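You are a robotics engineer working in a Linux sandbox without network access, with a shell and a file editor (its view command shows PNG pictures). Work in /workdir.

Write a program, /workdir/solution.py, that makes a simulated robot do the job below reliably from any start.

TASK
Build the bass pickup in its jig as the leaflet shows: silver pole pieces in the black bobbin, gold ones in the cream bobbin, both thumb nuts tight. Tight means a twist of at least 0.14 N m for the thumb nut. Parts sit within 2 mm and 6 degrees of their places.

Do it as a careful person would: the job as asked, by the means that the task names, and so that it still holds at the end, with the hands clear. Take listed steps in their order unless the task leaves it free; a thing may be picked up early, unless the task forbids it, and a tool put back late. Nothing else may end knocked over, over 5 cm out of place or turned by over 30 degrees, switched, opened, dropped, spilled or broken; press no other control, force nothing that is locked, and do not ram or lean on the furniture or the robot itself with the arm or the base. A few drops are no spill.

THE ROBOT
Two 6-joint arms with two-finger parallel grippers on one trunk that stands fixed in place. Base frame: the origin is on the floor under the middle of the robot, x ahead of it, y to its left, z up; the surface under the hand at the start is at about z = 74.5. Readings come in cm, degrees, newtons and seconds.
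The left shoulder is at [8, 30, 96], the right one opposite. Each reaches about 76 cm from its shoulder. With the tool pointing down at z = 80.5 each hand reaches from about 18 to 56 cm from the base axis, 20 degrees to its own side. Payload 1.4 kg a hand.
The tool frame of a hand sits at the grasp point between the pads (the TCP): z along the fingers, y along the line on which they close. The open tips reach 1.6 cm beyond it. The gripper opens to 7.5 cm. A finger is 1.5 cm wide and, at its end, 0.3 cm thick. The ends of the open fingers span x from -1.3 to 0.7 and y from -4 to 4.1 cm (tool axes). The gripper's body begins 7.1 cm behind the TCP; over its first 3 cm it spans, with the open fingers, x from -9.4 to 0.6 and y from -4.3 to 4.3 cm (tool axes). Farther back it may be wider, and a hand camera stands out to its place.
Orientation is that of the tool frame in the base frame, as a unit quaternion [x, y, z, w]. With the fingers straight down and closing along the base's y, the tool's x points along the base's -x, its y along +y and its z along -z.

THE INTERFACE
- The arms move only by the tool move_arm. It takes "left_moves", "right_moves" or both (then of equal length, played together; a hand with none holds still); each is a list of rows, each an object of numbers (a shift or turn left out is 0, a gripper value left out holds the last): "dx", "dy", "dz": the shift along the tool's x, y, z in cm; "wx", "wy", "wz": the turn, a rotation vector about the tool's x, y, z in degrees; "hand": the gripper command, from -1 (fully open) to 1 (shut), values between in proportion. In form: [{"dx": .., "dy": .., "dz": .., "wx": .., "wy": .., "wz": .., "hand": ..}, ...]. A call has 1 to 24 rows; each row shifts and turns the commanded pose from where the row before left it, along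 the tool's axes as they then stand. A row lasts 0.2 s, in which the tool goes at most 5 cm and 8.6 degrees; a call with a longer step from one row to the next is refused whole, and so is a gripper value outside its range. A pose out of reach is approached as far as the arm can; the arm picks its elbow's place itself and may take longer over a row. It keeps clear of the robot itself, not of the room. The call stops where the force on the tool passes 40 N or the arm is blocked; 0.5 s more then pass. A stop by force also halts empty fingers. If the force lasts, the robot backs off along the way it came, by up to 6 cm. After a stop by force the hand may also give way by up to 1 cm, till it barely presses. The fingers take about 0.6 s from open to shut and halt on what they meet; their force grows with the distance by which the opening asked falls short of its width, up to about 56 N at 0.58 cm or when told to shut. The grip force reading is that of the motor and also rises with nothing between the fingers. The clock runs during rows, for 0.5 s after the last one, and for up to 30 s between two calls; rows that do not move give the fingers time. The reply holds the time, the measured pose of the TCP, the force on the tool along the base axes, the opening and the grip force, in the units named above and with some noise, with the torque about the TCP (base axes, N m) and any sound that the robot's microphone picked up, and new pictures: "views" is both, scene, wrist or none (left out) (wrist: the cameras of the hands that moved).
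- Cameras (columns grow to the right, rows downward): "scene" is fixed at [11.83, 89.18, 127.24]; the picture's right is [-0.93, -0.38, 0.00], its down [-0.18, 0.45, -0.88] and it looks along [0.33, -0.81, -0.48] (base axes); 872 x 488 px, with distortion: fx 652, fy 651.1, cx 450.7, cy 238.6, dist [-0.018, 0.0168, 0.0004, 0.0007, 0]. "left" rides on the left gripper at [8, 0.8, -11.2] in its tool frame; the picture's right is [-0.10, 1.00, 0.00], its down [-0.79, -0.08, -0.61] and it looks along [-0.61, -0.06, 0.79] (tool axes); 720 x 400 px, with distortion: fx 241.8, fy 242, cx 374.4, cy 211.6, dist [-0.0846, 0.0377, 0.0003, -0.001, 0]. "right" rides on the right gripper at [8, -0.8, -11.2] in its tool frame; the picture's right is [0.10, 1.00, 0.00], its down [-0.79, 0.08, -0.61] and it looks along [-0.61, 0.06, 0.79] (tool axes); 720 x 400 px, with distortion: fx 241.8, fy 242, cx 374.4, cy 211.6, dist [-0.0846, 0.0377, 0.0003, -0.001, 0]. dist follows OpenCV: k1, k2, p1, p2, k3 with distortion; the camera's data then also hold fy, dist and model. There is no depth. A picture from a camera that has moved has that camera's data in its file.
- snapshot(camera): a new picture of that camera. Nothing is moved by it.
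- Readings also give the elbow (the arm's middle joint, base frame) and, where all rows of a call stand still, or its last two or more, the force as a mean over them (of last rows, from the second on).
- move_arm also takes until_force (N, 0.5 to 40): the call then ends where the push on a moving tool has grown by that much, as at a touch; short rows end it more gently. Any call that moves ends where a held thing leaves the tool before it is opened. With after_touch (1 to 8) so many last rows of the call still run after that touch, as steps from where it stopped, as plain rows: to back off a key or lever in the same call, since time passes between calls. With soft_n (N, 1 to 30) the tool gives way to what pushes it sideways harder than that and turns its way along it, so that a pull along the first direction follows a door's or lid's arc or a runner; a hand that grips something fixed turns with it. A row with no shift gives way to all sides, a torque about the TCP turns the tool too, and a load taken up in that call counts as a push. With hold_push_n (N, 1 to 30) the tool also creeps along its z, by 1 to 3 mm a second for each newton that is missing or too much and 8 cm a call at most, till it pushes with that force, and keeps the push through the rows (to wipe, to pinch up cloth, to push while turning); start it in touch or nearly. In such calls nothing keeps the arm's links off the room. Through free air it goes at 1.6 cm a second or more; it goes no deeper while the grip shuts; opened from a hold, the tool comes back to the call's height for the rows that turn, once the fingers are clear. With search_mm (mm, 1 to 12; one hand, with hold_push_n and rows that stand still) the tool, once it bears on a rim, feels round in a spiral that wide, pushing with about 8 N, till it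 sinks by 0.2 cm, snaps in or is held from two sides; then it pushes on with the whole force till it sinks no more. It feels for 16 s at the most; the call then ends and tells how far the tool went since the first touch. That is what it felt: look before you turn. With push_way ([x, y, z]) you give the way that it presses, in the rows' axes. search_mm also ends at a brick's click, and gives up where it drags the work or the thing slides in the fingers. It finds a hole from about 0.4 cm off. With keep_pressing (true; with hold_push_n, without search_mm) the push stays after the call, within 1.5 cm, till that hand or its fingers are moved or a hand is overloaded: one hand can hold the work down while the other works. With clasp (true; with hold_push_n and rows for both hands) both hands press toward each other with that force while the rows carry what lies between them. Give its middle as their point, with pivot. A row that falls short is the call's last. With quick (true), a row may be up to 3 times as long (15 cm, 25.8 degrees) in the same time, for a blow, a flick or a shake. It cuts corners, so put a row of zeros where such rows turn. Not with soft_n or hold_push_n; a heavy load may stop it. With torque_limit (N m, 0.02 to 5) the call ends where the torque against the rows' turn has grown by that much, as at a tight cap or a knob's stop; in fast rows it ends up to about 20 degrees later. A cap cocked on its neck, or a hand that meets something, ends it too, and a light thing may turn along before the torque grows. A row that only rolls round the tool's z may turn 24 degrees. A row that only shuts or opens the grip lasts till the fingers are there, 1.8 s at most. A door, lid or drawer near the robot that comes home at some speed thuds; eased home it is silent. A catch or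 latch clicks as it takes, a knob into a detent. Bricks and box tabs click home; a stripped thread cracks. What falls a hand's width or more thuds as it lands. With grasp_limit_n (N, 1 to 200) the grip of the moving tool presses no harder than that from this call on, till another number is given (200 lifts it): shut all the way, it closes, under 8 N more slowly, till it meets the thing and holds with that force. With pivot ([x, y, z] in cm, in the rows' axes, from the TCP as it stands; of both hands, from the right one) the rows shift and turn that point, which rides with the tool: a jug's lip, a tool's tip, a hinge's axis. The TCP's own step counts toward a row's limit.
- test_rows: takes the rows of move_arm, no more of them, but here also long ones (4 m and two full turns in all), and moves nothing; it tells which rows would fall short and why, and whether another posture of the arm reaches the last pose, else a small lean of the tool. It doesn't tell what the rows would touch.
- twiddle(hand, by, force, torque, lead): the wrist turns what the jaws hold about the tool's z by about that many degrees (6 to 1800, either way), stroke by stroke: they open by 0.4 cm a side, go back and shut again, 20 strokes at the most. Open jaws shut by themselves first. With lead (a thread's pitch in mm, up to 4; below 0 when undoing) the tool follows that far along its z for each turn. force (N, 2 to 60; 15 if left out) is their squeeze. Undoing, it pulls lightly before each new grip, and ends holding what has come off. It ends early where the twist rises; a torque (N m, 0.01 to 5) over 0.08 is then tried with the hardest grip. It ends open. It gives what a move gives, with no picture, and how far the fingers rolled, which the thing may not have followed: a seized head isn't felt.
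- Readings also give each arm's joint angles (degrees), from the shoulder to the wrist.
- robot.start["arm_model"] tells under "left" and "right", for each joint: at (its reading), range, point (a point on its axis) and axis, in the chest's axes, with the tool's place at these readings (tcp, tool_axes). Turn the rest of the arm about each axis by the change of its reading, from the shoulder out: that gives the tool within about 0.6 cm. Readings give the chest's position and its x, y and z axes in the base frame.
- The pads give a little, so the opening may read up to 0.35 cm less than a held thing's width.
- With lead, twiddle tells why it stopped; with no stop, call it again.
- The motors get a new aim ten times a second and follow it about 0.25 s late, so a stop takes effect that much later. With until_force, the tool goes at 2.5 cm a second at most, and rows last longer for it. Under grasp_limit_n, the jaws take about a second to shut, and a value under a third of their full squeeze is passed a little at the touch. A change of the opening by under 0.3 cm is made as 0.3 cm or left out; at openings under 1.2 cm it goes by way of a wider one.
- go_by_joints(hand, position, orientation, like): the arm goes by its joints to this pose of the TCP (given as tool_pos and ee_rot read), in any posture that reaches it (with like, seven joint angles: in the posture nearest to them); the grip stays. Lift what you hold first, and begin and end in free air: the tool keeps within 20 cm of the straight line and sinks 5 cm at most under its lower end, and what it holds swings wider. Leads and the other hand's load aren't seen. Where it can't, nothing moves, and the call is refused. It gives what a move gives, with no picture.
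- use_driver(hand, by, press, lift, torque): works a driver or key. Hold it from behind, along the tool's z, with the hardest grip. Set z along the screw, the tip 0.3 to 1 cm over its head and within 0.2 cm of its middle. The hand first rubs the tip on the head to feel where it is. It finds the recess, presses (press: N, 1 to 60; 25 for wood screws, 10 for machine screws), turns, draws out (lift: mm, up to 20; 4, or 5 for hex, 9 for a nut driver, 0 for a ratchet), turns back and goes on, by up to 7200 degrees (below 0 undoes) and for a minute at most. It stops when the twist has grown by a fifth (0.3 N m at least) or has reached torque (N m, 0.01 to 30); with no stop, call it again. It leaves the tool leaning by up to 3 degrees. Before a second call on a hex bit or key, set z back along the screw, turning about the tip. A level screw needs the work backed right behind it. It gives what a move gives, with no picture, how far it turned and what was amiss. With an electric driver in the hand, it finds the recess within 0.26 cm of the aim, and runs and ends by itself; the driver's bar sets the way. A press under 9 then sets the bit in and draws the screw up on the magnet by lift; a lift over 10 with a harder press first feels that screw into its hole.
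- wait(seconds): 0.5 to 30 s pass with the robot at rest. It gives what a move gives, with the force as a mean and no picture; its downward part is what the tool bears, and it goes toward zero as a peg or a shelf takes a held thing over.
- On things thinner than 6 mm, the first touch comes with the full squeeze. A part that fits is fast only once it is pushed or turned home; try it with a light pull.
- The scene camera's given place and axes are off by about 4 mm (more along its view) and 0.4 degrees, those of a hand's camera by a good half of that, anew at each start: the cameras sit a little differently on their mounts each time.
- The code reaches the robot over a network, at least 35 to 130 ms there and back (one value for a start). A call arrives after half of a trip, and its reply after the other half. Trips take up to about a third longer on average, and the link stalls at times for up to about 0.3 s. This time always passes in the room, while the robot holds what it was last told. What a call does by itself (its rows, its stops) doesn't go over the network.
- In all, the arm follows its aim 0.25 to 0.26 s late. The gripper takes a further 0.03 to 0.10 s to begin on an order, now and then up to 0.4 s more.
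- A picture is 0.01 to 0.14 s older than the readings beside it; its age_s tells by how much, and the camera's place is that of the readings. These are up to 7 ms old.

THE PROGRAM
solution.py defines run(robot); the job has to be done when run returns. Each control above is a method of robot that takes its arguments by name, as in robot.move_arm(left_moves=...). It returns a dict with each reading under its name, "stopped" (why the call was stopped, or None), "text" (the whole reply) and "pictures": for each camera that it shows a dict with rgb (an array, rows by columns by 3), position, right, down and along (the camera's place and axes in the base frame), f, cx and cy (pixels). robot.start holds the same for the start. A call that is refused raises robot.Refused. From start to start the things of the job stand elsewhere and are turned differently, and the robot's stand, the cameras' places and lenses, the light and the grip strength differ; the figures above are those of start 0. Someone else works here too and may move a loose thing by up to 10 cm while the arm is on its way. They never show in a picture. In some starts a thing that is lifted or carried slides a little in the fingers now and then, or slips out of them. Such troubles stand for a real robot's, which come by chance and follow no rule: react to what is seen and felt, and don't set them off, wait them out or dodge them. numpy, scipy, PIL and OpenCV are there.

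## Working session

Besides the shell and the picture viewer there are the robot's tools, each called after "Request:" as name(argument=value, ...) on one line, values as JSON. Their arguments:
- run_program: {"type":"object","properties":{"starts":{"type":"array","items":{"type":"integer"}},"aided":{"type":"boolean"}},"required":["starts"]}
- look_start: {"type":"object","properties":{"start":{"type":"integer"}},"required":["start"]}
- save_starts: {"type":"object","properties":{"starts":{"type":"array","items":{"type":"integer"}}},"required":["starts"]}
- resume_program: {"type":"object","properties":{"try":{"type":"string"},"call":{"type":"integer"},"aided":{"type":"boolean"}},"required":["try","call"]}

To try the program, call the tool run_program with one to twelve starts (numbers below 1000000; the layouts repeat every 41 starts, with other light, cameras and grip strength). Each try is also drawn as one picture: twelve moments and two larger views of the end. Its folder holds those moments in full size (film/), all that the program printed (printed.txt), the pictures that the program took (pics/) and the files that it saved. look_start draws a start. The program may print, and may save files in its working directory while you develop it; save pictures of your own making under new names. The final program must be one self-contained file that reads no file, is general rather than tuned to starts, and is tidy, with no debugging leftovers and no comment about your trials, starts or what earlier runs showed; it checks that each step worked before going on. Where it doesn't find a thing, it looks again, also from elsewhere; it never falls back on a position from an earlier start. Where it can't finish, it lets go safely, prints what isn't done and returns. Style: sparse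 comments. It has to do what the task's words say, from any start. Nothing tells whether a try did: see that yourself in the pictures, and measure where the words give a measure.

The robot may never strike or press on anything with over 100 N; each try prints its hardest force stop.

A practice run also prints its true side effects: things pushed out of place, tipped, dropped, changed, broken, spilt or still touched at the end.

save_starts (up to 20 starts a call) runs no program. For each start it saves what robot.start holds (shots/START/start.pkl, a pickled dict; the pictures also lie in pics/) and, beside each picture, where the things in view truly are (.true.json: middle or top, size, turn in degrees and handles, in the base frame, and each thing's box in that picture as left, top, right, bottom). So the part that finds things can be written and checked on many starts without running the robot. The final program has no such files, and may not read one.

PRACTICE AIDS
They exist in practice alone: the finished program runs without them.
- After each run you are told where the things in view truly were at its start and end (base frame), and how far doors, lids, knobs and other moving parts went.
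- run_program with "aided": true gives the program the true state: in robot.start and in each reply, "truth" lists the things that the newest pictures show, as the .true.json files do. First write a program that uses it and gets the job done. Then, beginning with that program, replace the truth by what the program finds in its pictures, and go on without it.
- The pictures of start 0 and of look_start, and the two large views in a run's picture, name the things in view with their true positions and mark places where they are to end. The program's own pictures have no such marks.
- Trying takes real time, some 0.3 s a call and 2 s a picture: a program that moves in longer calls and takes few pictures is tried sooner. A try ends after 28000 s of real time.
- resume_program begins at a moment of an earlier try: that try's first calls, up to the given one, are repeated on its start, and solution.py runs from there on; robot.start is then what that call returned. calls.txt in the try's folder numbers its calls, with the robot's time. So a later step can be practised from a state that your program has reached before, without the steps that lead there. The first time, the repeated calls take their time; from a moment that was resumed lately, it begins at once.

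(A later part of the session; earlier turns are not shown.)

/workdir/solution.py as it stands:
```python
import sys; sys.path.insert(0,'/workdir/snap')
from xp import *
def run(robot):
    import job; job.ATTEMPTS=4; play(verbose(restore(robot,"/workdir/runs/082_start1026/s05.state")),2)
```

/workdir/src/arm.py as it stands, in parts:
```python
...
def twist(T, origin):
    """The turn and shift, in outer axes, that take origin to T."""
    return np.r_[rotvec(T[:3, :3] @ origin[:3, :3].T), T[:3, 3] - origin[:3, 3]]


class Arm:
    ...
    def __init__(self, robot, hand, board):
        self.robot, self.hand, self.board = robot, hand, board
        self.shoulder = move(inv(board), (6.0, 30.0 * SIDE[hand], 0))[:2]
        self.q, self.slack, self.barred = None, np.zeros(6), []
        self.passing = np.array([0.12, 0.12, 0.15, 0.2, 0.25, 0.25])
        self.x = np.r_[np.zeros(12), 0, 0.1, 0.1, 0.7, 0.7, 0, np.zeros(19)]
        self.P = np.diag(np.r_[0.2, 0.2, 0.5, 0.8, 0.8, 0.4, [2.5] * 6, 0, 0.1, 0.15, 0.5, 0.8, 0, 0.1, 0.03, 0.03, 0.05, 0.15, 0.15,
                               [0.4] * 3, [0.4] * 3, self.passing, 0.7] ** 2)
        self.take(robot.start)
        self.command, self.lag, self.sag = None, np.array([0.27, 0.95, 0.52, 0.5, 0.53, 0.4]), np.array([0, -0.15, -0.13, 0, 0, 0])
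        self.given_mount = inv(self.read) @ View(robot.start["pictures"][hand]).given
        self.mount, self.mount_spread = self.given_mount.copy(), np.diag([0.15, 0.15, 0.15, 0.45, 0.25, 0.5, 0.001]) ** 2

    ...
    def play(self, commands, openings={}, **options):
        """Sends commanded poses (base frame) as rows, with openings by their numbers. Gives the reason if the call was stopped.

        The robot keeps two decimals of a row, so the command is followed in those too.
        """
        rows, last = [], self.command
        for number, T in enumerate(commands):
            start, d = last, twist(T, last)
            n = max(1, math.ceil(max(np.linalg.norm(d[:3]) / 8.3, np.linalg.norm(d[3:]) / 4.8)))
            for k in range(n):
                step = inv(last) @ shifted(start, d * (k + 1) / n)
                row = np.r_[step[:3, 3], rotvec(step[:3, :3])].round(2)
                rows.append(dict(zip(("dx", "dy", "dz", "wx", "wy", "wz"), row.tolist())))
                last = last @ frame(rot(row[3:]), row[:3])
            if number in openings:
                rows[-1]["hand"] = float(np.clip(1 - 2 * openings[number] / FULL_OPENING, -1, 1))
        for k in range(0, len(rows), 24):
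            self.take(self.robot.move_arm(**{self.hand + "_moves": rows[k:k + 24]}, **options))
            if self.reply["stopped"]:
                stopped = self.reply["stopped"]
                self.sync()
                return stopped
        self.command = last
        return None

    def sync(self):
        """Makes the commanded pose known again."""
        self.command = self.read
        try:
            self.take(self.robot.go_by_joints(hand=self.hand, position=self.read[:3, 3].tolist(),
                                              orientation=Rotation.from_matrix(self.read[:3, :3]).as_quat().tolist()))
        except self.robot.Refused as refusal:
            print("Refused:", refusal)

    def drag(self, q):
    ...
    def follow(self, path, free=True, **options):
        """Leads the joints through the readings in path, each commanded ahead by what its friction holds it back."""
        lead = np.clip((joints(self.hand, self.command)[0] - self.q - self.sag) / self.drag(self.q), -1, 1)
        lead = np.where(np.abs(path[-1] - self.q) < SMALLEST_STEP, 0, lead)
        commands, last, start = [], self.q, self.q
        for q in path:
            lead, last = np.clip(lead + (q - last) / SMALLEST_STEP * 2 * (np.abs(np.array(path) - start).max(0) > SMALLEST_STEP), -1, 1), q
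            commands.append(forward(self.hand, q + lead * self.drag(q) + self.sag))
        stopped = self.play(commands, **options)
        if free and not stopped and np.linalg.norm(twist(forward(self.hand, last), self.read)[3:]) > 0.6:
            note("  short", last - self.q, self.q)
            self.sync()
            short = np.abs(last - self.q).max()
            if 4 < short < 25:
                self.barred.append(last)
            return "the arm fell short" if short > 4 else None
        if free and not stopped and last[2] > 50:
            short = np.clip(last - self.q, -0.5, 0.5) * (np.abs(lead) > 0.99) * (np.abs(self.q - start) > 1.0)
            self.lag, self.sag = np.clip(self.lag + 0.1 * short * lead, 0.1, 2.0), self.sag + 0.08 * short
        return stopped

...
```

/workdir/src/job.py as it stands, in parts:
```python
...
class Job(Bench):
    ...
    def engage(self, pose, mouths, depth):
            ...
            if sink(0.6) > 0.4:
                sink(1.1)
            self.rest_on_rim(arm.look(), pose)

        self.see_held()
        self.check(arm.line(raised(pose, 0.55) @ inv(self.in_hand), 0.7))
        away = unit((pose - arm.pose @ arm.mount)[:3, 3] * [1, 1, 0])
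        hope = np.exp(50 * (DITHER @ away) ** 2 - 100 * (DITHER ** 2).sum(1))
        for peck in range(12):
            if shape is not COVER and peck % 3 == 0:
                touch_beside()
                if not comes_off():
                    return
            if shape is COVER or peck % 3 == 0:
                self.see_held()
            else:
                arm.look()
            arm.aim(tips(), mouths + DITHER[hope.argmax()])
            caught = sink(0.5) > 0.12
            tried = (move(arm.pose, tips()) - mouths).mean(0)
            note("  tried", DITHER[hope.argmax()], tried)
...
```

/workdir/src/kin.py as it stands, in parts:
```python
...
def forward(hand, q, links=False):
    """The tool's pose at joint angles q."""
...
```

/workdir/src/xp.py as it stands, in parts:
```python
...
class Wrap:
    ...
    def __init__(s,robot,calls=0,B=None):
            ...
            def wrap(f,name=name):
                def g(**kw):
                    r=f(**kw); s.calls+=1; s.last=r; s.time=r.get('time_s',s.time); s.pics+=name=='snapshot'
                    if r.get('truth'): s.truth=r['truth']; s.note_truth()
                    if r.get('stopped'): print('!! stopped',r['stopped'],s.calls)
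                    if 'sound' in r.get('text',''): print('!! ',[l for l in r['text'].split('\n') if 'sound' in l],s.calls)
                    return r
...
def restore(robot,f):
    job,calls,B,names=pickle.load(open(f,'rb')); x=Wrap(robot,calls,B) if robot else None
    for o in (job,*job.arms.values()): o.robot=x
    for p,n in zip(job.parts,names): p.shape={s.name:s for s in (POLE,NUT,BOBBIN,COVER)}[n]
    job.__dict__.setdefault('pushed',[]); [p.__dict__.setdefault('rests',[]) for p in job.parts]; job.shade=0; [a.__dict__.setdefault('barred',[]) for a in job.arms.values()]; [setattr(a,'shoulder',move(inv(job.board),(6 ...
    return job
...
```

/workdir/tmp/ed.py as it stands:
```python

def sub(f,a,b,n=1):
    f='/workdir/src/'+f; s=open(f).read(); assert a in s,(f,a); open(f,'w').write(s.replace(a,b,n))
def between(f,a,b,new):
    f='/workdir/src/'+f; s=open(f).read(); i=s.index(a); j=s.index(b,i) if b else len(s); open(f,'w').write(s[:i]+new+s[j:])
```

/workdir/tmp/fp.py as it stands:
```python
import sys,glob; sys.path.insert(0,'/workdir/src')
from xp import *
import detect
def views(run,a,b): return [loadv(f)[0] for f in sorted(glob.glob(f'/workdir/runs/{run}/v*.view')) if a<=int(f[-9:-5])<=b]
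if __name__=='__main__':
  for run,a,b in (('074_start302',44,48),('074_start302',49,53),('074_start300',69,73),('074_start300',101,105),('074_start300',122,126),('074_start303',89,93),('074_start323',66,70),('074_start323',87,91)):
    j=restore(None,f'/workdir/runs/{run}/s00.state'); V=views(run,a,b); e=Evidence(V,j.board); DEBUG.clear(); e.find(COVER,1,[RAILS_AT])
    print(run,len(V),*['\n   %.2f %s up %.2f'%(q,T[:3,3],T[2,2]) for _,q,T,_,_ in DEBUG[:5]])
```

Request:
resume_program(try="082_start1026", call=243, aided=true)

```text
start 1026: the program ran to its end; ended at 777 s after 405 calls; force stops 0; side effects: none; picture: runs/085_start1026/film.png
truly, at the start (base frame, cm): wound bobbin middle [59.9, -2.1, 75.6], turned 50.0 degrees; pole piece middle [59.0, -28.6, 76.5], turned -74.0 degrees; pole piece middle [32.2, -31.1, 75.0], turned -140.0 degrees; pole piece middle [69.9, -6.4, 75.6], turned 68.0 degrees; pole piece middle [59.5, -11.2, 76.5], turned -99.0 degrees; wound bobbin middle [57.5, -40.0, 76.0], turned 93.0 degrees; pole piece middle [36.5, -33.4, 76.5], turned -150.0 degrees; pole piece middle [18.1, -32.4, 75.6], turned 107.0 degrees; pole piece middle [24.9, -31.0, 75.6], turned 69.0 degrees; pole piece middle [47.4, -25.6, 76.5], turned -22.0 degrees; bass pickup cover middle [46.5, -55.6, 76.4], turned 27.0 degrees; thumb nut middle [37.3, -46.5, 76.9], turned -135.0 degrees; thumb nut middle [40.9, -24.7, 76.5], turned 84.0 degrees; pickup baseplate middle [49.1, -35.0, 78.2], turned -135.0 degrees; pickup kit board middle [49.1, -35.0, 76.1], turned -135.0 degrees
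truly, at the end (base frame, cm): wound bobbin middle [48.3, -34.2, 78.3], turned 45.0 degrees; pole piece middle [59.0, -28.6, 76.5], turned -74.0 degrees; pole piece middle [46.3, -36.2, 78.8], turned 36.0 degrees; pole piece middle [69.9, -6.4, 75.6], turned 68.0 degrees; pole piece middle [59.5, -11.2, 76.5], turned -99.0 degrees; wound bobbin middle [49.9, -35.9, 78.3], turned 45.0 degrees; pole piece middle [50.6, -35.2, 78.8], turned -152.0 degrees; pole piece middle [51.9, -33.8, 78.8], turned 128.0 degrees; pole piece middle [49.3, -36.5, 78.8], turned 162.0 degrees; pole piece middle [47.9, -37.9, 78.8], turned -35.0 degrees; bass pickup cover middle [46.5, -55.7, 76.4], turned 27.0 degrees; thumb nut middle [37.3, -46.5, 76.9], turned -135.0 degrees; thumb nut middle [41.1, -24.7, 76.5], turned -6.0 degrees; pickup baseplate middle [49.1, -35.0, 78.2], turned -135.0 degrees; pickup kit board middle [49.1, -35.0, 76.1], turned -135.0 degrees; pickup leaflet middle [69.3, -55.1, 87.8], turned -135.0 degrees
truly, parts that move: piano eighth octave c key slides from 0 (shut) to 10 (open) mm: -0 at the start, -0 to -0 on the way, -0 at the end; piano seventh octave b key slides from 0 (shut) to 10 (open) mm: -0 at the start, -0 to -0 on the way, -0 at the end; piano seventh octave a key slides from 0 (shut) to 10 (open) mm: -0 at the start, -0 to -0 on the way, -0 at the end
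fitted 7 failures 1 calls 648
```

```bash
cd /workdir; grep "route\|<<<\|Trying\|short\|closed" runs/085_start1026/log.txt | cut -c1-200
```

```text
  short [-0.22  0.51  0.3  -0.25  0.16  0.1 ] [-35.72  53.19  57.09  53.19   8.79  29.3 ]
route pole [-23.81 -20.16   0.18] right cost 1.0 direct 1.0 start 0.8 to [1.2  2.79 3.9 ] [0. 0. 1.] G [ 0. 25.  0.] [0.44 0.   1.85]
  closed 0.82 0.95
Trying again: the pole will not go on
route pole [-21.73  12.67   0.19] right cost 0.3 direct 0.3 start 0.3 to [1.16 2.86 3.9 ] [0. 0. 1.] G [  0. -10.   0.] [-0.18  0.    1.63]
  closed 0.82 0.95
<<< gold pole 4 True call 592 t 703 cpu 29 09:50
route pole [-14.77  -9.36  -0.45] right cost 4.1 direct 4.1 start 3.3 to [-1.14 -2.91  3.9 ] [0. 0. 1.] G [ 0. 50.  0.] [1.26 0.   1.27]
  closed 0.83 0.95
<<< silver pole 1 True call 648 t 777 cpu 36 09:52
```

```bash
cd /workdir; sed -n '/closed/,/will not go on/p' runs/085_start1026/log.txt | head -40 | cut -c1-190
```

```text
  closed 0.82 0.95
  refit pole share 0.63 [-0.    0.01 -0.   -0.01  0.    0.  ] [154] TRUE[0.09 0.04 0.02] t0 y61 #313
  in hand [-0.52  0.01  1.86] [ 0.42 -0.   -0.91]
carry cost [0.42]
  held pole shares [0.7  0.7  0.72] [ 0.02  0.06  0.01 -0.01  0.   -0.01] 399 TRUE[ 0.02  0.08 -0.  ] t0 y-43 #316
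  held pole shares [0.84 0.83 0.84] [ 0.01  0.08  0.   -0.   -0.   -0.  ] 390 TRUE[ 0.04 -0.02  0.06] t0 y-43 #318
    aim 0.48 [-0.39  0.    0.   -0.72  0.    0.  ] [-0.43 -0.06 -0.07 -0.69 -0.02  0.1 ]
  on rim [0.63 0.63] [ 0.04  0.03 -0.   -0.    0.01  0.02] sight -0.99 TRUE[0.04 0.   0.  ] t0 y-44 #321
  held pole shares [0.64 0.65 0.55] [0.   0.09 0.   0.   0.   0.  ] 386 TRUE[ 0.06  0.04 -0.01] t0 y-44 #323
    aim 0.50 [0.62 0.   0.   0.   0.   0.4 ] [ 0.32  0.06 -0.01 -0.14 -0.01  0.29]
    aim 0.41 [0.49 0.   0.   0.   0.   1.02] [ 0.26  0.01 -0.1   0.2   0.02  0.6 ]
    aim 0.26 [ 0.33  0.    0.    0.    0.   -0.  ] [ 0.02 -0.01  0.01 -0.08 -0.02 -0.1 ]
    aim 0.25 [0.31 0.   0.   0.   0.   0.  ] [-0.   -0.02 -0.11  0.11  0.    0.  ]
    aim 0.25 [0.31 0.   0.   0.   0.   0.46] [ 0.05  0.05 -0.41  0.16  0.    0.59]
    aim 0.25 [0.27 0.   0.   0.   0.   1.61] [ 0.03 -0.04 -0.43  0.29  0.02  1.7 ]
    aim 0.21 [0.25 0.   0.   0.   0.   0.9 ] [-0.    0.02 -0.56  0.13 -0.01  0.91]
    aim 0.31 [0.26 0.   0.   0.44 0.   0.  ] [-0.01 -0.01 -0.21  0.69 -0.   -0.  ]
    aim 0.20 [ 0.26  0.    0.    0.    0.   -0.  ] [-0.04  0.09 -0.09  0.02 -0.01  0.  ]
    aim 0.23 [0.28 0.   0.   0.   0.   0.  ] [ 0.09 -0.12 -0.72  0.09  0.   -0.2 ]
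  tried [0. 0. 0.] [ 0.49 -0.07 -0.06]
  peck felt -0.00 seen 0.03 T [ 0.57 -0.37  3.5   0.41 -0.03  0.  ] TRUE[ 0.42 -0.04  0.  ] t1 y-40 #337 [-20.43  53.62  71.26  57.85  26.29 -82.81]
    aim 0.48 [0.25 0.   0.   0.93 0.   0.  ] [ 0.17  0.08  0.06  0.68 -0.07 -0.01]
    aim 0.27 [0.26 0.   0.   0.   0.   2.38] [ 0.19  0.01 -0.18  0.02 -0.11  2.3 ]
    aim 0.20 [0.23 0.   0.   0.   0.   1.15] [ 0.01  0.04  0.02 -0.1  -0.01  1.1 ]
    aim 0.20 [0.24 0.   0.   0.   0.   0.47] [ 0.06  0.01  0.   -0.   -0.01  0.4 ]
    aim 0.18 [0.22 0.   0.   0.   0.   0.  ] [ 0.05  0.02 -0.15  0.19  0.04 -0.1 ]
    aim 0.12 [ 0.16  0.    0.    0.    0.   -0.  ] [-0.06 -0.04 -0.24 -0.07  0.07  0.01]
    aim 0.20 [0.2  0.   0.   0.   0.   1.88] [ 0.09  0.02 -0.01  0.08 -0.11  1.6 ]
    aim 0.14 [ 0.17  0.    0.    0.    0.   -0.  ] [-0.03 -0.01 -0.28  0.04  0.12 -0.02]
    aim 0.17 [0.18 0.   0.   0.   0.   1.46] [-0.01  0.04  0.04  0.07 -0.09  1.31]
    aim 0.16 [ 0.2   0.    0.    0.    0.   -0.64] [ 0.04 -0.06 -0.06 -0.08 -0.03 -0.71]
  tried [0. 0. 0.] [ 0.13 -0.15 -0.06]
  peck felt -0.01 seen -0.04 T [ 1.61 -1.94  8.95  0.17 -0.16  0.01] TRUE[ 0.21 -0.11  0.  ] t3 y-35 #353 [-20.23  54.57  69.51  59.53  26.3  -76.89]
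    aim 0.22 [0.27 0.   0.   0.   0.   0.  ] [ 0.13  0.01 -0.11 -0.17  0.    0.01]
    aim 0.23 [0.25 0.   0.   0.   0.   1.77] [ 0.15 -0.04  0.03 -0.   -0.    1.7 ]
    aim 0.15 [ 0.18  0.    0.    0.    0.   -0.  ] [-0.02  0.04 -0.02  0.01  0.01 -0.1 ]
    aim 0.15 [0.19 0.   0.   0.   0.   0.  ] [ 0.03 -0.05  0.01  0.08 -0.01 -0.  ]
    aim 0.13 [ 0.16  0.    0.    0.    0.   -0.48] [-0.01  0.   -0.01 -0.01 -0.   -0.6 ]
    aim 0.14 [0.17 0.   0.   0.   0.   0.  ] [ 0.    0.02 -0.01  0.03  0.02  0.01]
    aim 0.13 [0.16 0.   0.   0.   0.   0.  ] [ 0.    0.01 -0.12  0.08 -0.   -0.  ]
```

```bash
cd /workdir/tmp; cat > q.py <<'E'
from fp import *
import re
for f in ['082_start1026/s00','082_start1026/s05','085_start1026/s06','085_start1026/s07']:
    j=restore(None,f'../runs/{f}.state'); a=j.arms['right']; print(a.lag,a.sag)
num=lambda s:np.array(s.split(),float)
for d in sorted(glob.glob('../runs/071_*')+glob.glob('../runs/080_*')+glob.glob('../runs/08[25]_*')):
    L=open(d+'/log.txt').read(); A=[(float(m[1]),num(m[2]),num(m[3])) for m in re.finditer(r'aim (\S+) \[(.*?)\] \[(.*?)\]',L)]
    out=[]
    for k in (0,2,3,5):
        for s in (1,-1):
            e=[(m[k]-x[k])*s for _,x,m in A if x[k]*s>0.05]; out.append('%5.2f'%np.mean(e) if len(e)>2 else '  -  ')
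        out.append('|')
    print(d[-12:],'%3d aims %3d pecks'%(len(A),L.count('peck felt')),*out)
E
python q.py
```

```text
[0.16 0.79 0.35 0.56 0.49 0.43] [ 0.02 -0.1  -0.17  0.04 -0.03 -0.02]
[0.2  0.82 0.36 0.44 0.5  0.49] [ 0.   -0.17 -0.07  0.03  0.03 -0.03]
[0.17 0.85 0.41 0.59 0.53 0.45] [ 0.26 -0.29  0.24 -0.07 -0.01  0.02]
[0.18 0.86 0.39 0.62 0.52 0.55] [ 0.26 -0.29  0.25  0.    0.05 -0.  ]
071_start230 121 aims  23 pecks -0.05 -0.07 | -0.10  0.21 | -0.03 -0.21 | -0.03 -0.05 |
071_start233  70 aims  11 pecks -0.08 -0.07 |  0.07 -0.23 |  0.02 -0.29 |  0.04 -0.08 |
071_start235 121 aims  15 pecks -0.07 -0.07 |   -   -0.08 |   -   -0.18 | -0.06 -0.04 |
071_start236  92 aims  15 pecks -0.08 -0.04 |   -     -   |  0.06 -0.08 |  0.02 -0.02 |
071_start237 107 aims  13 pecks -0.06 -0.07 |   -     -   |  0.09 -0.03 |  0.01  0.06 |
071_start238 114 aims  20 pecks -0.04 -0.10 |  0.03  0.11 |  0.03 -0.14 | -0.02  0.03 |
071_start239  85 aims  12 pecks -0.05 -0.10 |  0.08  0.01 |  0.10 -0.16 | -0.13  0.08 |
071_start240 106 aims  13 pecks -0.05 -0.14 |  0.01 -0.07 | -0.05 -0.13 |  0.09 -0.12 |
071_start250  83 aims  12 pecks -0.04 -0.10 |   -    0.04 | -0.04 -0.17 | -0.06 -0.09 |
071_start252 147 aims  28 pecks -0.05 -0.09 | -0.14  0.22 |  0.01 -0.07 | -0.06 -0.05 |
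071_start258  83 aims  11 pecks -0.07 -0.10 |   -   -0.13 | -0.12 -0.13 |  0.04  0.00 |
071_start260 108 aims  16 pecks -0.03 -0.07 | -0.10  0.05 |  0.09 -0.11 | -0.10 -0.10 |
080_start328 100 aims  15 pecks -0.04 -0.06 |   -    0.02 | -0.13 -0.16 | -0.01 -0.02 |
080_start329   0 aims   0 pecks   -     -   |   -     -   |   -     -   |   -     -   |
080_start330 201 aims  30 pecks -0.05 -0.06 |   -    0.02 |  0.02 -0.12 | -0.03 -0.01 |
080_start332 114 aims  16 pecks -0.07 -0.12 | -0.07  0.02 | -0.01 -0.15 | -0.10  0.02 |
080_start333  35 aims   6 pecks -0.02 -0.07 |   -     -   | -0.01 -0.28 |  0.09 -0.04 |
080_start336  94 aims  14 pecks -0.01 -0.07 |   -     -   | -0.13 -0.18 | -0.07 -0.05 |
080_start339  71 aims  12 pecks -0.06 -0.06 |   -     -   | -0.18 -0.19 |  0.05 -0.05 |
080_start343  97 aims  15 pecks -0.09 -0.02 |   -    0.02 |  0.27 -0.18 |  0.04 -0.05 |
82_start1026  24 aims   3 pecks  0.02 -0.09 |   -     -   |   -   -0.30 | -0.14  0.07 |
85_start1026 142 aims  16 pecks -0.17 -0.04 |   -     -   |  0.04   -   | -0.08  0.03 |
```

```bash
cd /workdir/tmp; cat > e1.py <<'E'
from ed import *
sub('xp.py',"""                    if 'sound' in""","""                    odd=[l for l in r.get('text','').split('\\n') if ':' not in l[:24] and 'joints allow' not in l]
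                    if odd and name!='snapshot': print('!! text',odd,s.calls)
                    if 'sound' in""")
E
python e1.py; cd ..; ./go 'import job; job.ATTEMPTS=1; play(restore(robot,"/workdir/runs/082_start1026/s05.state"),1)'
```

```text
(no output)
```

Request:
resume_program(try="082_start1026", call=243, aided=true)

```text
start 1026: the program ran to its end; ended at 486 s after 107 calls; force stops 0; side effects: none; picture: runs/086_start1026/film.png
truly, at the start (base frame, cm): wound bobbin middle [59.9, -2.1, 75.6], turned 50.0 degrees; pole piece middle [59.0, -28.6, 76.5], turned -74.0 degrees; pole piece middle [32.2, -31.1, 75.0], turned -140.0 degrees; pole piece middle [69.9, -6.4, 75.6], turned 68.0 degrees; pole piece middle [59.5, -11.2, 76.5], turned -99.0 degrees; wound bobbin middle [57.5, -40.0, 76.0], turned 93.0 degrees; pole piece middle [36.5, -33.4, 76.5], turned -150.0 degrees; pole piece middle [18.1, -32.4, 75.6], turned 107.0 degrees; pole piece middle [24.9, -31.0, 75.6], turned 69.0 degrees; pole piece middle [47.4, -25.6, 76.5], turned -22.0 degrees; bass pickup cover middle [46.5, -55.6, 76.4], turned 27.0 degrees; thumb nut middle [37.3, -46.5, 76.9], turned -135.0 degrees; thumb nut middle [40.9, -24.7, 76.5], turned 84.0 degrees; pickup baseplate middle [49.1, -35.0, 78.2], turned -135.0 degrees; pickup kit board middle [49.1, -35.0, 76.1], turned -135.0 degrees
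truly, at the end (base frame, cm): wound bobbin middle [48.3, -34.2, 78.3], turned 45.0 degrees; pole piece middle [59.0, -28.6, 76.5], turned -74.0 degrees; pole piece middle [32.2, -31.1, 75.0], turned -140.0 degrees; pole piece middle [69.9, -6.4, 75.6], turned 68.0 degrees; pole piece middle [59.5, -11.2, 76.5], turned -99.0 degrees; wound bobbin middle [49.9, -35.9, 78.3], turned 45.0 degrees; pole piece middle [50.6, -35.2, 78.8], turned -152.0 degrees; pole piece middle [51.9, -33.9, 78.8], turned -169.0 degrees; pole piece middle [49.2, -36.5, 78.8], turned 162.0 degrees; pole piece middle [47.9, -37.9, 78.8], turned -35.0 degrees; bass pickup cover middle [46.5, -55.7, 76.4], turned 27.0 degrees; thumb nut middle [37.3, -46.5, 76.9], turned -135.0 degrees; thumb nut middle [41.1, -24.7, 76.5], turned -6.0 degrees; pickup baseplate middle [49.1, -35.0, 78.2], turned -135.0 degrees; pickup kit board middle [49.1, -35.0, 76.1], turned -135.0 degrees; pickup leaflet middle [69.3, -55.1, 87.8], turned -135.0 degrees
truly, parts that move: piano eighth octave c key slides from 0 (shut) to 10 (open) mm: -0 at the start, -0 to -0 on the way, -0 at the end; piano seventh octave b key slides from 0 (shut) to 10 (open) mm: -0 at the start, -0 to -0 on the way, -0 at the end; piano seventh octave a key slides from 0 (shut) to 10 (open) mm: -0 at the start, -0 to -0 on the way, -0 at the end
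fitted 6 failures 0 calls 349
```

```bash
cd /workdir; grep "route\|<<<\|Trying\|short\|closed\|!!\|Refus" runs/086_start1026/log.txt | cut -c1-260 | head -20; grep -c aim runs/086_start1026/log.txt
```

```text
  short [-0.16  0.66  0.28 -0.32  0.05  0.19] [-35.79  53.03  57.09  53.28   8.9   29.2 ]
!! text ["right hand out of reach, approached as far as the arm can: row 2 (row 2: the arm would meet the robot's body; short by 1.0 cm and 0.0 degrees)"] 299
  short [-73.17  15.17 -16.25  -0.04  -2.63   4.62] [-24.08  11.41 132.94  55.53   0.92  -0.91]
Refused: it found no way there; nothing moved
On the way to a viewpoint: the arm fell short
  short [-0.5   0.25  1.01 -0.64  0.46  0.19] [-83.59  17.88 116.25  44.16   0.01 -25.9 ]
route pole [-23.81 -20.19   0.19] right cost 1.0 direct 1.0 start 0.8 to [1.2  2.79 3.9 ] [0. 0. 1.] G [ 0. 25.  0.] [0.44 0.   1.85]
  closed 0.82 0.95
<<< gold pole 4 True call 349 t 486 cpu 19 09:57
12
```

```bash
cd /workdir/tmp; cat > e1.py <<'E'
from ed import *
sub('arm.py','''            if self.reply["stopped"]:
                stopped = self.reply["stopped"]
                self.sync()
''','''            stopped = self.reply["stopped"]
            if stopped or "out of reach" in self.reply["text"]:
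                self.sync()
''')
sub('arm.py','''        self.command = self.read
        try:
''','''        self.command, self.adrift = self.read, False
        try:
''')
sub('arm.py','''        except self.robot.Refused as refusal:
            print("Refused:", refusal)
''','''        except self.robot.Refused:
            self.adrift = True
''')
sub('arm.py','''        if free and not stopped and np.linalg.norm(twist(forward(self.hand, last), self.read)[3:]) > 0.6:
''','''        if free and not stopped and (self.adrift or np.linalg.norm(twist(forward(self.hand, last), self.read)[3:]) > 0.6):
''')
sub('arm.py','''        self.q, self.slack, self.barred = None, np.zeros(6), []
''','''        self.q, self.slack, self.barred, self.adrift = None, np.zeros(6), [], True
''')
sub('job.py','''        for peck in range(12):
            if shape is not COVER and peck % 3 == 0:
''','''        for peck in range(12):
            if peck == 2:
                arm.sync()
            if shape is not COVER and peck % 3 == 0:
''')
E
python e1.py; echo "Arm.adrift=False" >> ../src/xp.py; cd ..; ./go 'play(begin(robot))'
```

```text
(no output)
```

Request:
run_program(starts=[1031,1029,394,1026], aided=true)

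```text
start 1031: the program ran to its end; ended at 1643 s after 1200 calls; force stops 0; side effects: none; picture: runs/087_start1031/film.png
truly, at the start (base frame, cm): wound bobbin middle [43.8, 5.2, 75.7], turned 175.0 degrees; pole piece middle [47.0, 27.2, 76.5], turned 167.0 degrees; pole piece middle [45.2, -9.8, 75.6], turned -80.0 degrees; pole piece middle [42.5, 34.3, 75.6], turned -60.0 degrees; pole piece middle [41.4, 12.7, 75.6], turned 146.0 degrees; wound bobbin middle [71.2, 3.6, 76.0], turned -72.0 degrees; pole piece middle [49.5, -8.7, 76.5], turned 141.0 degrees; pole piece middle [48.6, -25.2, 76.5], turned -89.0 degrees; pole piece middle [45.1, -31.5, 75.6], turned -53.0 degrees; pole piece middle [47.3, 16.4, 76.5], turned -179.0 degrees; bass pickup cover middle [70.0, -20.5, 76.4], turned -3.0 degrees; thumb nut middle [56.8, -18.9, 76.5], turned 32.0 degrees; thumb nut middle [50.0, -35.5, 75.6], turned -127.0 degrees; pickup baseplate middle [59.5, 0.0, 78.2], turned -90.0 degrees; pickup kit board middle [59.5, 0.0, 76.1], turned -90.0 degrees
truly, at the end (base frame, cm): pole piece middle [58.3, -2.9, 78.8], turned 114.0 degrees; pole piece middle [58.3, -1.0, 78.8], turned -29.0 degrees; pole piece middle [58.4, 0.9, 78.8], turned -91.0 degrees; pole piece middle [58.4, 2.8, 78.8], turned 96.0 degrees; pole piece middle [60.7, -2.9, 78.8], turned -142.0 degrees; pole piece middle [60.7, 0.9, 78.8], turned -42.0 degrees; pole piece middle [60.7, -1.0, 78.8], turned 63.0 degrees; pole piece middle [60.8, 2.8, 78.8], turned -170.0 degrees; bass pickup cover middle [59.5, 0.0, 78.7], turned -91.0 degrees; thumb nut middle [59.6, 6.0, 79.5], turned 98.0 degrees; thumb nut middle [59.4, -6.2, 79.5], turned 74.0 degrees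; yellow band t-shirt middle [61.2, 50.8, 78.0], its own corners (two of the hem, then the upper outer ends) [[65.4, 53.4, 74.6], [61.5, 49.7, 74.6], [49.9, 53.5, 74.6], [58.2, 54.4, 74.6]], the middle of its top edge [58.0, 52.9, 80.3], 16% lying open
truly, parts that move: piano eighth octave c key slides from 0 (shut) to 10 (open) mm: -0 at the start, -0 to -0 on the way, -0 at the end; piano seventh octave b key slides from 0 (shut) to 10 (open) mm: -0 at the start, -0 to -0 on the way, -0 at the end; piano seventh octave a key slides from 0 (shut) to 10 (open) mm: -0 at the start, -0 to -0 on the way, -0 at the end; piano seventh octave g key slides from 0 (shut) to 10 (open) mm: -0 at the start, -0 to -0 on the way, -0 at the end; piano seventh octave g sharp key slides from 0 (shut) to 10 (open) mm: -0 at the start, -0 to -0 on the way, -0 at the end; piano seventh octave f sharp key slides from 0 (shut) to 10 (open) mm: -0 at the start, -0 to -0 on the way, -0 at the end; piano seventh octave f key slides from 0 (shut) to 10 (open) mm: -0 at the start, -0 to -0 on the way, -0 at the end
fitted 13 failures 1 calls 1200

start 1029: the program ran to its end; ended at 2290 s after 1531 calls; force stops 0; side effects: none; picture: runs/087_start1029/film.png
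truly, at the start (base frame, cm): wound bobbin middle [36.9, 18.5, 75.1], turned 74.0 degrees; pole piece middle [50.1, 17.6, 76.5], turned 116.0 degrees; pole piece middle [50.0, -9.8, 76.5], turned -54.0 degrees; pole piece middle [50.9, 35.0, 76.5], turned 107.0 degrees; pole piece middle [48.5, 39.3, 75.6], turned -161.0 degrees; wound bobbin middle [74.9, 14.6, 75.1], turned -91.0 degrees; pole piece middle [47.6, -25.0, 76.5], turned 12.0 degrees; pole piece middle [49.8, -19.5, 76.5], turned 112.0 degrees; pole piece middle [47.3, -11.6, 76.5], turned 25.0 degrees; pole piece middle [56.4, 15.9, 76.5], turned -161.0 degrees; bass pickup cover middle [68.4, -10.0, 76.4], turned 172.0 degrees; thumb nut middle [43.7, 4.0, 75.6], turned -26.0 degrees; thumb nut middle [57.2, -15.4, 76.5], turned -52.0 degrees; pickup baseplate middle [59.5, 5.0, 78.2], turned -90.0 degrees; pickup kit board middle [59.5, 5.0, 76.1], turned -90.0 degrees
truly, at the end (base frame, cm): pole piece middle [58.2, 3.9, 78.8], turned 168.0 degrees; pole piece middle [58.3, 5.8, 78.8], turned -35.0 degrees; pole piece middle [58.3, 7.7, 78.8], turned 78.0 degrees; pole piece middle [58.2, 2.0, 78.8], turned 80.0 degrees; pole piece middle [60.7, 7.7, 78.8], turned 100.0 degrees; pole piece middle [60.6, 2.0, 78.8], turned 41.0 degrees; pole piece middle [60.6, 5.8, 78.8], turned 33.0 degrees; pole piece middle [60.6, 3.9, 78.8], turned -122.0 degrees; bass pickup cover middle [59.4, 5.0, 78.7], turned -90.0 degrees; thumb nut middle [59.3, -1.2, 79.5], turned 133.0 degrees; thumb nut middle [59.5, 11.0, 79.5], turned 123.0 degrees; yellow band t-shirt middle [61.2, 55.8, 78.0], its own corners (two of the hem, then the upper outer ends) [[65.4, 58.4, 74.6], [61.5, 54.7, 74.6], [49.9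, 58.5, 74.6], [58.2, 59.4, 74.6]], the middle of its top edge [58.0, 57.9, 80.3], 16% lying open
truly, parts that move: piano eighth octave c key slides from 0 (shut) to 10 (open) mm: -0 at the start, -0 to -0 on the way, -0 at the end
fitted 13 failures 6 calls 1531

start 394: the program ran to its end; ended at 2578 s after 1897 calls; force stops 0; side effects: none; picture: runs/087_start394/film.png
truly, at the start (base frame, cm): wound bobbin middle [51.5, 35.0, 75.1], turned 38.0 degrees; pole piece middle [53.1, 20.7, 76.5], turned 93.0 degrees; pole piece middle [49.8, -7.1, 75.0], turned -87.0 degrees; pole piece middle [50.1, 20.8, 75.6], turned -61.0 degrees; pole piece middle [43.9, 24.8, 75.6], turned -94.0 degrees; wound bobbin middle [72.7, 9.8, 76.0], turned 47.0 degrees; pole piece middle [52.2, -31.8, 75.6], turned 51.0 degrees; pole piece middle [50.1, -20.7, 75.6], turned 165.0 degrees; pole piece middle [49.8, -10.9, 75.0], turned -88.0 degrees; pole piece middle [51.7, 6.4, 76.5], turned -154.0 degrees; bass pickup cover middle [70.4, -16.2, 76.4], turned 93.0 degrees; thumb nut middle [64.4, -22.8, 76.5], turned 98.0 degrees; thumb nut middle [64.0, -27.4, 76.5], turned -128.0 degrees; pickup baseplate middle [64.5, 0.0, 78.2], turned -90.0 degrees; pickup kit board middle [64.5, 0.0, 76.1], turned -90.0 degrees
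truly, at the end (base frame, cm): pole piece middle [63.3, -2.9, 78.8], turned 85.0 degrees; pole piece middle [63.3, 0.9, 78.8], turned -6.0 degrees; pole piece middle [63.3, -1.0, 78.8], turned -38.0 degrees; pole piece middle [63.4, 2.8, 78.8], turned -89.0 degrees; pole piece middle [65.7, 0.8, 78.8], turned 10.0 degrees; pole piece middle [65.6, -3.0, 78.8], turned 88.0 degrees; pole piece middle [65.7, 2.7, 78.8], turned -122.0 degrees; pole piece middle [65.7, -1.1, 78.8], turned -134.0 degrees; bass pickup cover middle [64.4, 0.0, 78.7], turned 89.0 degrees; thumb nut middle [64.4, -6.2, 79.5], turned 47.0 degrees; thumb nut middle [64.5, 6.0, 79.5], turned 175.0 degrees
truly, parts that move: piano eighth octave c key slides from 0 (shut) to 10 (open) mm: -0 at the start, -0 to -0 on the way, -0 at the end; piano seventh octave a key slides from 0 (shut) to 10 (open) mm: -0 at the start, -0 to -0 on the way, -0 at the end; piano seventh octave b key slides from 0 (shut) to 10 (open) mm: -0 at the start, -0 to -0 on the way, -0 at the end
fitted 13 failures 5 calls 1897

start 1026: the program ran to its end; ended at 1608 s after 1175 calls; force stops 0; side effects: none; picture: runs/087_start1026/film.png
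truly, at the start (base frame, cm): wound bobbin middle [59.9, -2.1, 75.6], turned 50.0 degrees; pole piece middle [59.0, -28.6, 76.5], turned -74.0 degrees; pole piece middle [32.2, -31.1, 75.0], turned -140.0 degrees; pole piece middle [69.9, -6.4, 75.6], turned 68.0 degrees; pole piece middle [59.5, -11.2, 76.5], turned -99.0 degrees; wound bobbin middle [57.5, -40.0, 76.0], turned 93.0 degrees; pole piece middle [36.5, -33.4, 76.5], turned -150.0 degrees; pole piece middle [18.1, -32.4, 75.6], turned 107.0 degrees; pole piece middle [24.9, -31.0, 75.6], turned 69.0 degrees; pole piece middle [47.4, -25.6, 76.5], turned -22.0 degrees; bass pickup cover middle [46.5, -55.6, 76.4], turned 27.0 degrees; thumb nut middle [37.3, -46.5, 76.9], turned -135.0 degrees; thumb nut middle [40.9, -24.7, 76.5], turned 84.0 degrees; pickup baseplate middle [49.1, -35.0, 78.2], turned -135.0 degrees; pickup kit board middle [49.1, -35.0, 76.1], turned -135.0 degrees
truly, at the end (base frame, cm): pole piece middle [46.2, -36.1, 78.8], turned -119.0 degrees; pole piece middle [47.6, -34.8, 78.8], turned 32.0 degrees; pole piece middle [50.3, -32.2, 78.8], turned 10.0 degrees; pole piece middle [49.0, -33.5, 78.8], turned -58.0 degrees; pole piece middle [47.9, -37.8, 78.8], turned -66.0 degrees; bass pickup cover middle [49.1, -34.9, 78.7], turned 44.0 degrees; thumb nut middle [44.7, -39.2, 79.5], turned -17.0 degrees; thumb nut middle [53.5, -30.7, 79.5], turned 56.0 degrees; pickup baseplate middle [49.1, -35.0, 78.2], turned -136.0 degrees; pickup kit board middle [49.1, -35.0, 76.1], turned -136.0 degrees
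truly, parts that move: piano eighth octave c key slides from 0 (shut) to 10 (open) mm: -0 at the start, -0 to -0 on the way, -0 at the end; piano seventh octave a key slides from 0 (shut) to 10 (open) mm: -0 at the start, -0 to -0 on the way, -0 at the end; piano seventh octave b key slides from 0 (shut) to 10 (open) mm: -0 at the start, -0 to -0 on the way, -0 at the end
fitted 13 failures 1 calls 1175
```

```bash
cd /workdir; for d in runs/087_*; do echo $d $(grep -c "aim " $d/log.txt) aims $(grep -c "peck felt" $d/log.txt) pecks; grep "<<<\|Trying\|!!" $d/log.txt | sed 's/.*can: //; s/ cpu.*//; s/ and [0-9.]* degrees)"\]//' | cut -c1-110 | awk '/<<</{printf "%s; ",$(NF-2);next}{printf "\n  %s ",$0}' | head -24; echo; done
```

```text
runs/087_start1026 109 aims 15 pecks
77; 
  Trying again: the bobbin is not where it was 160; 202; 230; 271; 393; 456; 499; 542; 600; 647; 967; 1174; 
runs/087_start1029 139 aims 23 pecks

  Trying again: the bobbin cannot be reached 
  Trying again: the bobbin cannot be reached 
  !! stopped stopped in row 8 (left hand): the held thing left the tool; the commanded pose is now the measured  
  !! text ['stopped in row 8 (left hand): the held thing left the tool; the commanded pose is now the measured o 
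  Trying again: stopped in row 8 (left hand): the held thing left the tool; the commanded pose is now the measur 288; 
  Trying again: the bobbin is not down in its place 361; 405; 443; 
  Trying again: the pole is of the other colour 519; 556; 632; 669; 714; 836; 903; 
  !! stopped stopped in row 5 (left hand): the held thing left the tool; the commanded pose is now the measured  
  !! text ['stopped in row 5 (left hand): the held thing left the tool; the commanded pose is now the measured o 
  Trying again: stopped in row 5 (left hand): the held thing left the tool; the commanded pose is now the measur 1282; 1530; 
runs/087_start1031 85 aims 18 pecks
130; 165; 207; 241; 281; 330; 367; 419; 462; 512; 577; 903; 
  !! stopped stopped in row 18 (right hand): the held thing left the tool; the commanded pose is now the measure 
  !! text ['stopped in row 18 (right hand): the held thing left the tool; the commanded pose is now the measured 
  Trying again: stopped in row 18 (right hand): the held thing left the tool; the commanded pose is now the meas 1199; 
runs/087_start394 163 aims 28 pecks

  !! stopped stopped in row 3 (left hand): the held thing left the tool; the commanded pose is now the measured  
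  !! text ['stopped in row 3 (left hand): the held thing left the tool; the commanded pose is now the measured o 
  Trying again: stopped in row 3 (left hand): the held thing left the tool; the commanded pose is now the measur 
  Trying again: the bobbin is not where it was 
  Trying again: the bobbin is not down in its place 
  Trying again: the bobbin is not down in its place 292; 352; 
  Trying again: the pole will not go on 635; 667; 706; 760; 832; 864; 1019; 1057; 1103; 1537; 1896; 
```

```bash
cd /workdir; sed -n '/>>> gold pole 1/,/will not go on/p' runs/087_start394/log.txt | grep -v "aim \|refit\|  off" | cut -c1-170 | head -48
```

```text
>>> gold pole 1
stud [ 0.04 -6.16  2.95] 0.4750862944969204 [(array([ 0. , -0.1,  2.8]), -90.0)]
stud [-0.09  6.04  2.96] 0.4342397658492367 [(array([ 0. , -0.1,  2.8]), -90.0)]
bobbin [ 1.25 -0.02  2.96] [ 0.02 -0.01 -0.02  0.08  0.03  0.01] TRUE[-0.05  0.02 -0.06] t0 y0 #360
bobbin [-1.12 -0.08  2.95] [ 0.01 -0.02 -0.03  0.09 -0.    0.  ] TRUE[ 0.02 -0.02 -0.05] t0 y0 #360
found pole [-14.76 -10.94  -0.47] [-1.   -0.04  0.01] -1.31 TRUE[0.06 0.04 0.07] t90 y2 #364
route pole [-14.76 -10.94  -0.47] right cost 15.0 direct inf start 4.0 to [-22.84  -7.83   0.2 ] [0. 0. 1.] G [ 0. 40.  0.] [1.15 0.   1.4 ]
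  paleness -1.31 -> -0.45
  closed 0.82 0.95
  in hand [ 0.19 -0.01  1.67] [ 0.64 -0.02 -0.77]
carry cost [0.66]
  held pole shares [0.45 0.42 0.36] [-0.03  0.07 -0.03 -0.01 -0.04 -0.  ] 175 TRUE[-0.04  0.15 -0.29] t2 y22 #378
  lower [ 0.07  0.24  0.02 -0.02  0.01 -0.03]
  held pole shares [0.5  0.51 0.29] [-0.04  0.   -0.03 -0.01 -0.03 -0.01] 158 TRUE[ 0.09  0.13 -0.38] t2 y21 #380
  lower [ 0.42 -0.13  0.08  0.16  0.1   0.36]
  short [ 0.17  0.83  0.35 -0.24 -0.3   0.23] [ 28.79  44.3   71.04  57.34  -1.5  -30.6 ]
found pole [-22.74  -7.64   0.19] [-0. -0.  1.] -0.84 TRUE[0.14 0.04 0.01] t0 y21 #388
route pole [-22.74  -7.64   0.19] right cost 8.6 direct 8.6 start 1.1 to [ 1.28 -2.87  3.91] [0. 0. 1.] G [  0. -45.   0.] [-0.74  0.    1.64]
  paleness -0.84 -> -0.84
  closed 0.82 0.95
  in hand [ 0.86 -0.01  1.53] [-0.71  0.   -0.7 ]
carry cost [2.85]
  held pole shares [0.48 0.48 0.48] [-0.   -0.03  0.   -0.01 -0.   -0.01] 316 TRUE[ 0.41  0.24 -0.18] t1 y-79 #397
  held pole shares [0.47 0.35 0.49] [-0.    0.02  0.    0.14 -0.04  0.08] 306 TRUE[ 0.38  0.3  -0.03] t1 y-79 #399
  on rim [0.42 0.41] [ 0.02  0.02  0.   -0.01  0.04 -0.03] sight -0.26 TRUE[ 0.43  0.17 -0.  ] t2 y-79 #404
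  held pole shares [0.41 0.41 0.41] [-0.01 -0.01  0.01  0.    0.    0.  ] 276 TRUE[ 0.37  0.19 -0.02] t2 y-79 #406
  tried [0. 0. 0.] [ 0.01  0.   -0.02]
  peck felt 0.00 seen 0.02 T [-1.   -0.41  1.14 -0.03  0.05 -0.  ] TRUE[ 0.32  0.27 -0.01] t2 y-78 #413 [23.99 64.42 50.71 17.1   4.5   2.8 ]
  tried [-0.08 -0.04  0.  ] [ 0.   -0.02 -0.07]
  peck felt 0.00 seen 0.00 T [-1.39 -0.74  1.52  0.01 -0.02 -0.  ] TRUE[ 0.42  0.17 -0.01] t2 y-78 #424 [24.11 64.32 51.03 16.82  4.4   3.4 ]
  tried [-0.1  -0.04  0.  ] [-0.1  -0.04 -0.03]
  peck felt 0.02 seen 0.03 T [-1.09 -0.42  1.16 -0.09 -0.01 -0.02] TRUE[ 0.32  0.17 -0.01] t2 y-78 #432 [24.02 64.18 51.27 16.88  4.51  2.8 ]
  held pole shares [0.42 0.42 0.53] [-0.02 -0.    0.02 -0.01  0.02 -0.  ] 309 TRUE[0.38 0.2  0.04] t2 y-78 #434
  on rim [0.39 0.36] [ 0.01 -0.    0.   -0.05 -0.03  0.02] sight -0.27 TRUE[ 0.42  0.26 -0.01] t2 y-78 #439
  held pole shares [0.39 0.37 0.35] [ 0.01 -0.01 -0.01 -0.01 -0.   -0.  ] 308 TRUE[ 0.42  0.26 -0.02] t2 y-78 #441
  tried [0.08 0.08 0.  ] [ 0.14  0.11 -0.06]
  peck felt -0.01 seen 0.02 T [-1.21 -0.14  1.14  0.14  0.1   0.01] TRUE[ 0.52  0.37 -0.01] t2 y-78 #446 [24.18 65.74 48.03 18.82  4.4   2.8 ]
  tried [0.  0.1 0. ] [ 0.08  0.14 -0.08]
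  peck felt 0.01 seen 0.02 T [-0.7   0.21  0.52  0.12  0.17 -0.01] TRUE[ 0.52  0.37 -0.01] t1 y-79 #452 [24.09 65.89 47.79 19.09  4.4   1.9 ]
  tried [-0.04  0.08  0.  ] [-0.01  0.11 -0.12]
  wiggle 0.06338989906591763
  peck felt 0.04 seen 0.03 T [ 0.45 -0.89  0.09  0.26  0.33 -0.04] TRUE[ 0.72  0.57 -0.01] t1 y-79 #463 [24.17 64.76 50.99 15.37  4.39  1.2 ]
  held pole shares [0.33 0.32 0.33] [-0.    0.01  0.    0.01 -0.02  0.01] 274 TRUE[0.47 0.27 0.  ] t1 y-79 #465
  on rim [0.39 0.3 ] [ 0.   -0.01  0.    0.26  0.16 -0.06] sight -0.25 TRUE[0.13 0.03 0.08] t1 y-79 #469
  held pole shares [0.44 0.44 0.44] [-0.01 -0.01  0.01  0.    0.01  0.  ] 289 TRUE[0.13 0.05 0.06] t2 y-79 #471
  tried [ 0.1  -0.02  0.  ] [ 0.07 -0.04 -0.05]
  peck felt 0.00 seen -0.00 T [-1.86 -0.53  2.03  0.06 -0.02 -0.  ] TRUE[0.22 0.07 0.09] t3 y-77 #482 [24.07 64.11 51.12 17.42  4.49  4.  ]
  tried [-0.1   0.04  0.  ] [-0.14  0.04 -0.16]
```

```bash
cd /workdir/tmp; python ../src/build.py /workdir/solution.py; cd ..; python -c "import solution"; wc -l solution.py; cp solution.py old/solution_088.py; rm -rf old/src_088; cp -r src old/src_088; diff old/solution_081.py solution.py
```

```text
unused set()
[] 2219 lines; longest 160
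2218 solution.py
340c340,341
< HAND_CORNERS = np.r_[lattice([7.4, 10.7], [-2.1, 2.1], [-10.3, -13.2]), lattice([-9.4, 0.7], [-6.5, 6.5], [-5.5, -10.0])]
---
> HAND_CORNERS = np.r_[lattice([7.4, 10.7], [-2.1, 2.1], [-10.3, -13.2]), lattice([-9.4, 0.7], [-6.5, 6.5], [-5.5, -10.0]),
>                      lattice([-0.4, 0.45], [-1.3, 1.3], [1.4])]
379c380
<         self.q, self.slack = None, np.zeros(6)
---
>         self.q, self.slack, self.barred, self.adrift = None, np.zeros(6), [], True
441c442,444
<         fine[fine] = np.maximum(P - BEAM[1], BEAM[0] - P).max(-1).min(-1) > 1.7
---
>         to_body = np.minimum(np.maximum(P - BEAM[1], BEAM[0] - P).max(-1), np.hypot(P[..., 0] - 6, np.abs(P[..., 1]) - 30) - 4).min(-1)
>         cost[fine] += np.where(to_body > 1.7, 1.5 * np.maximum(3.0 - to_body, 0), np.inf)
>         cost += sum(3 * np.exp(-((q - barred) ** 2).sum(-1) / 300) for barred in self.barred)
497,498c500,501
<             if self.reply["stopped"]:
<                 stopped = self.reply["stopped"]
---
>             stopped = self.reply["stopped"]
>             if stopped or "out of reach" in self.reply["text"]:
506c509
<         self.command = self.read
---
>         self.command, self.adrift = self.read, False
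510,511c513,514
<         except self.robot.Refused as refusal:
<             print("Refused:", refusal)
---
>         except self.robot.Refused:
>             self.adrift = True
526c529
<         if free and not stopped and np.linalg.norm(twist(forward(self.hand, last), self.read)[3:]) > 0.6:
---
>         if free and not stopped and (self.adrift or np.linalg.norm(twist(forward(self.hand, last), self.read)[3:]) > 0.6):
528c531,534
<             return "the arm fell short" if np.abs(last - self.q).max() > 4 else None
---
>             short = np.abs(last - self.q).max()
>             if 4 < short < 25:
>                 self.barred.append(last)
>             return "the arm fell short" if short > 4 else None
1991a1998,1999
>             if peck == 2:
>                 arm.sync()
```

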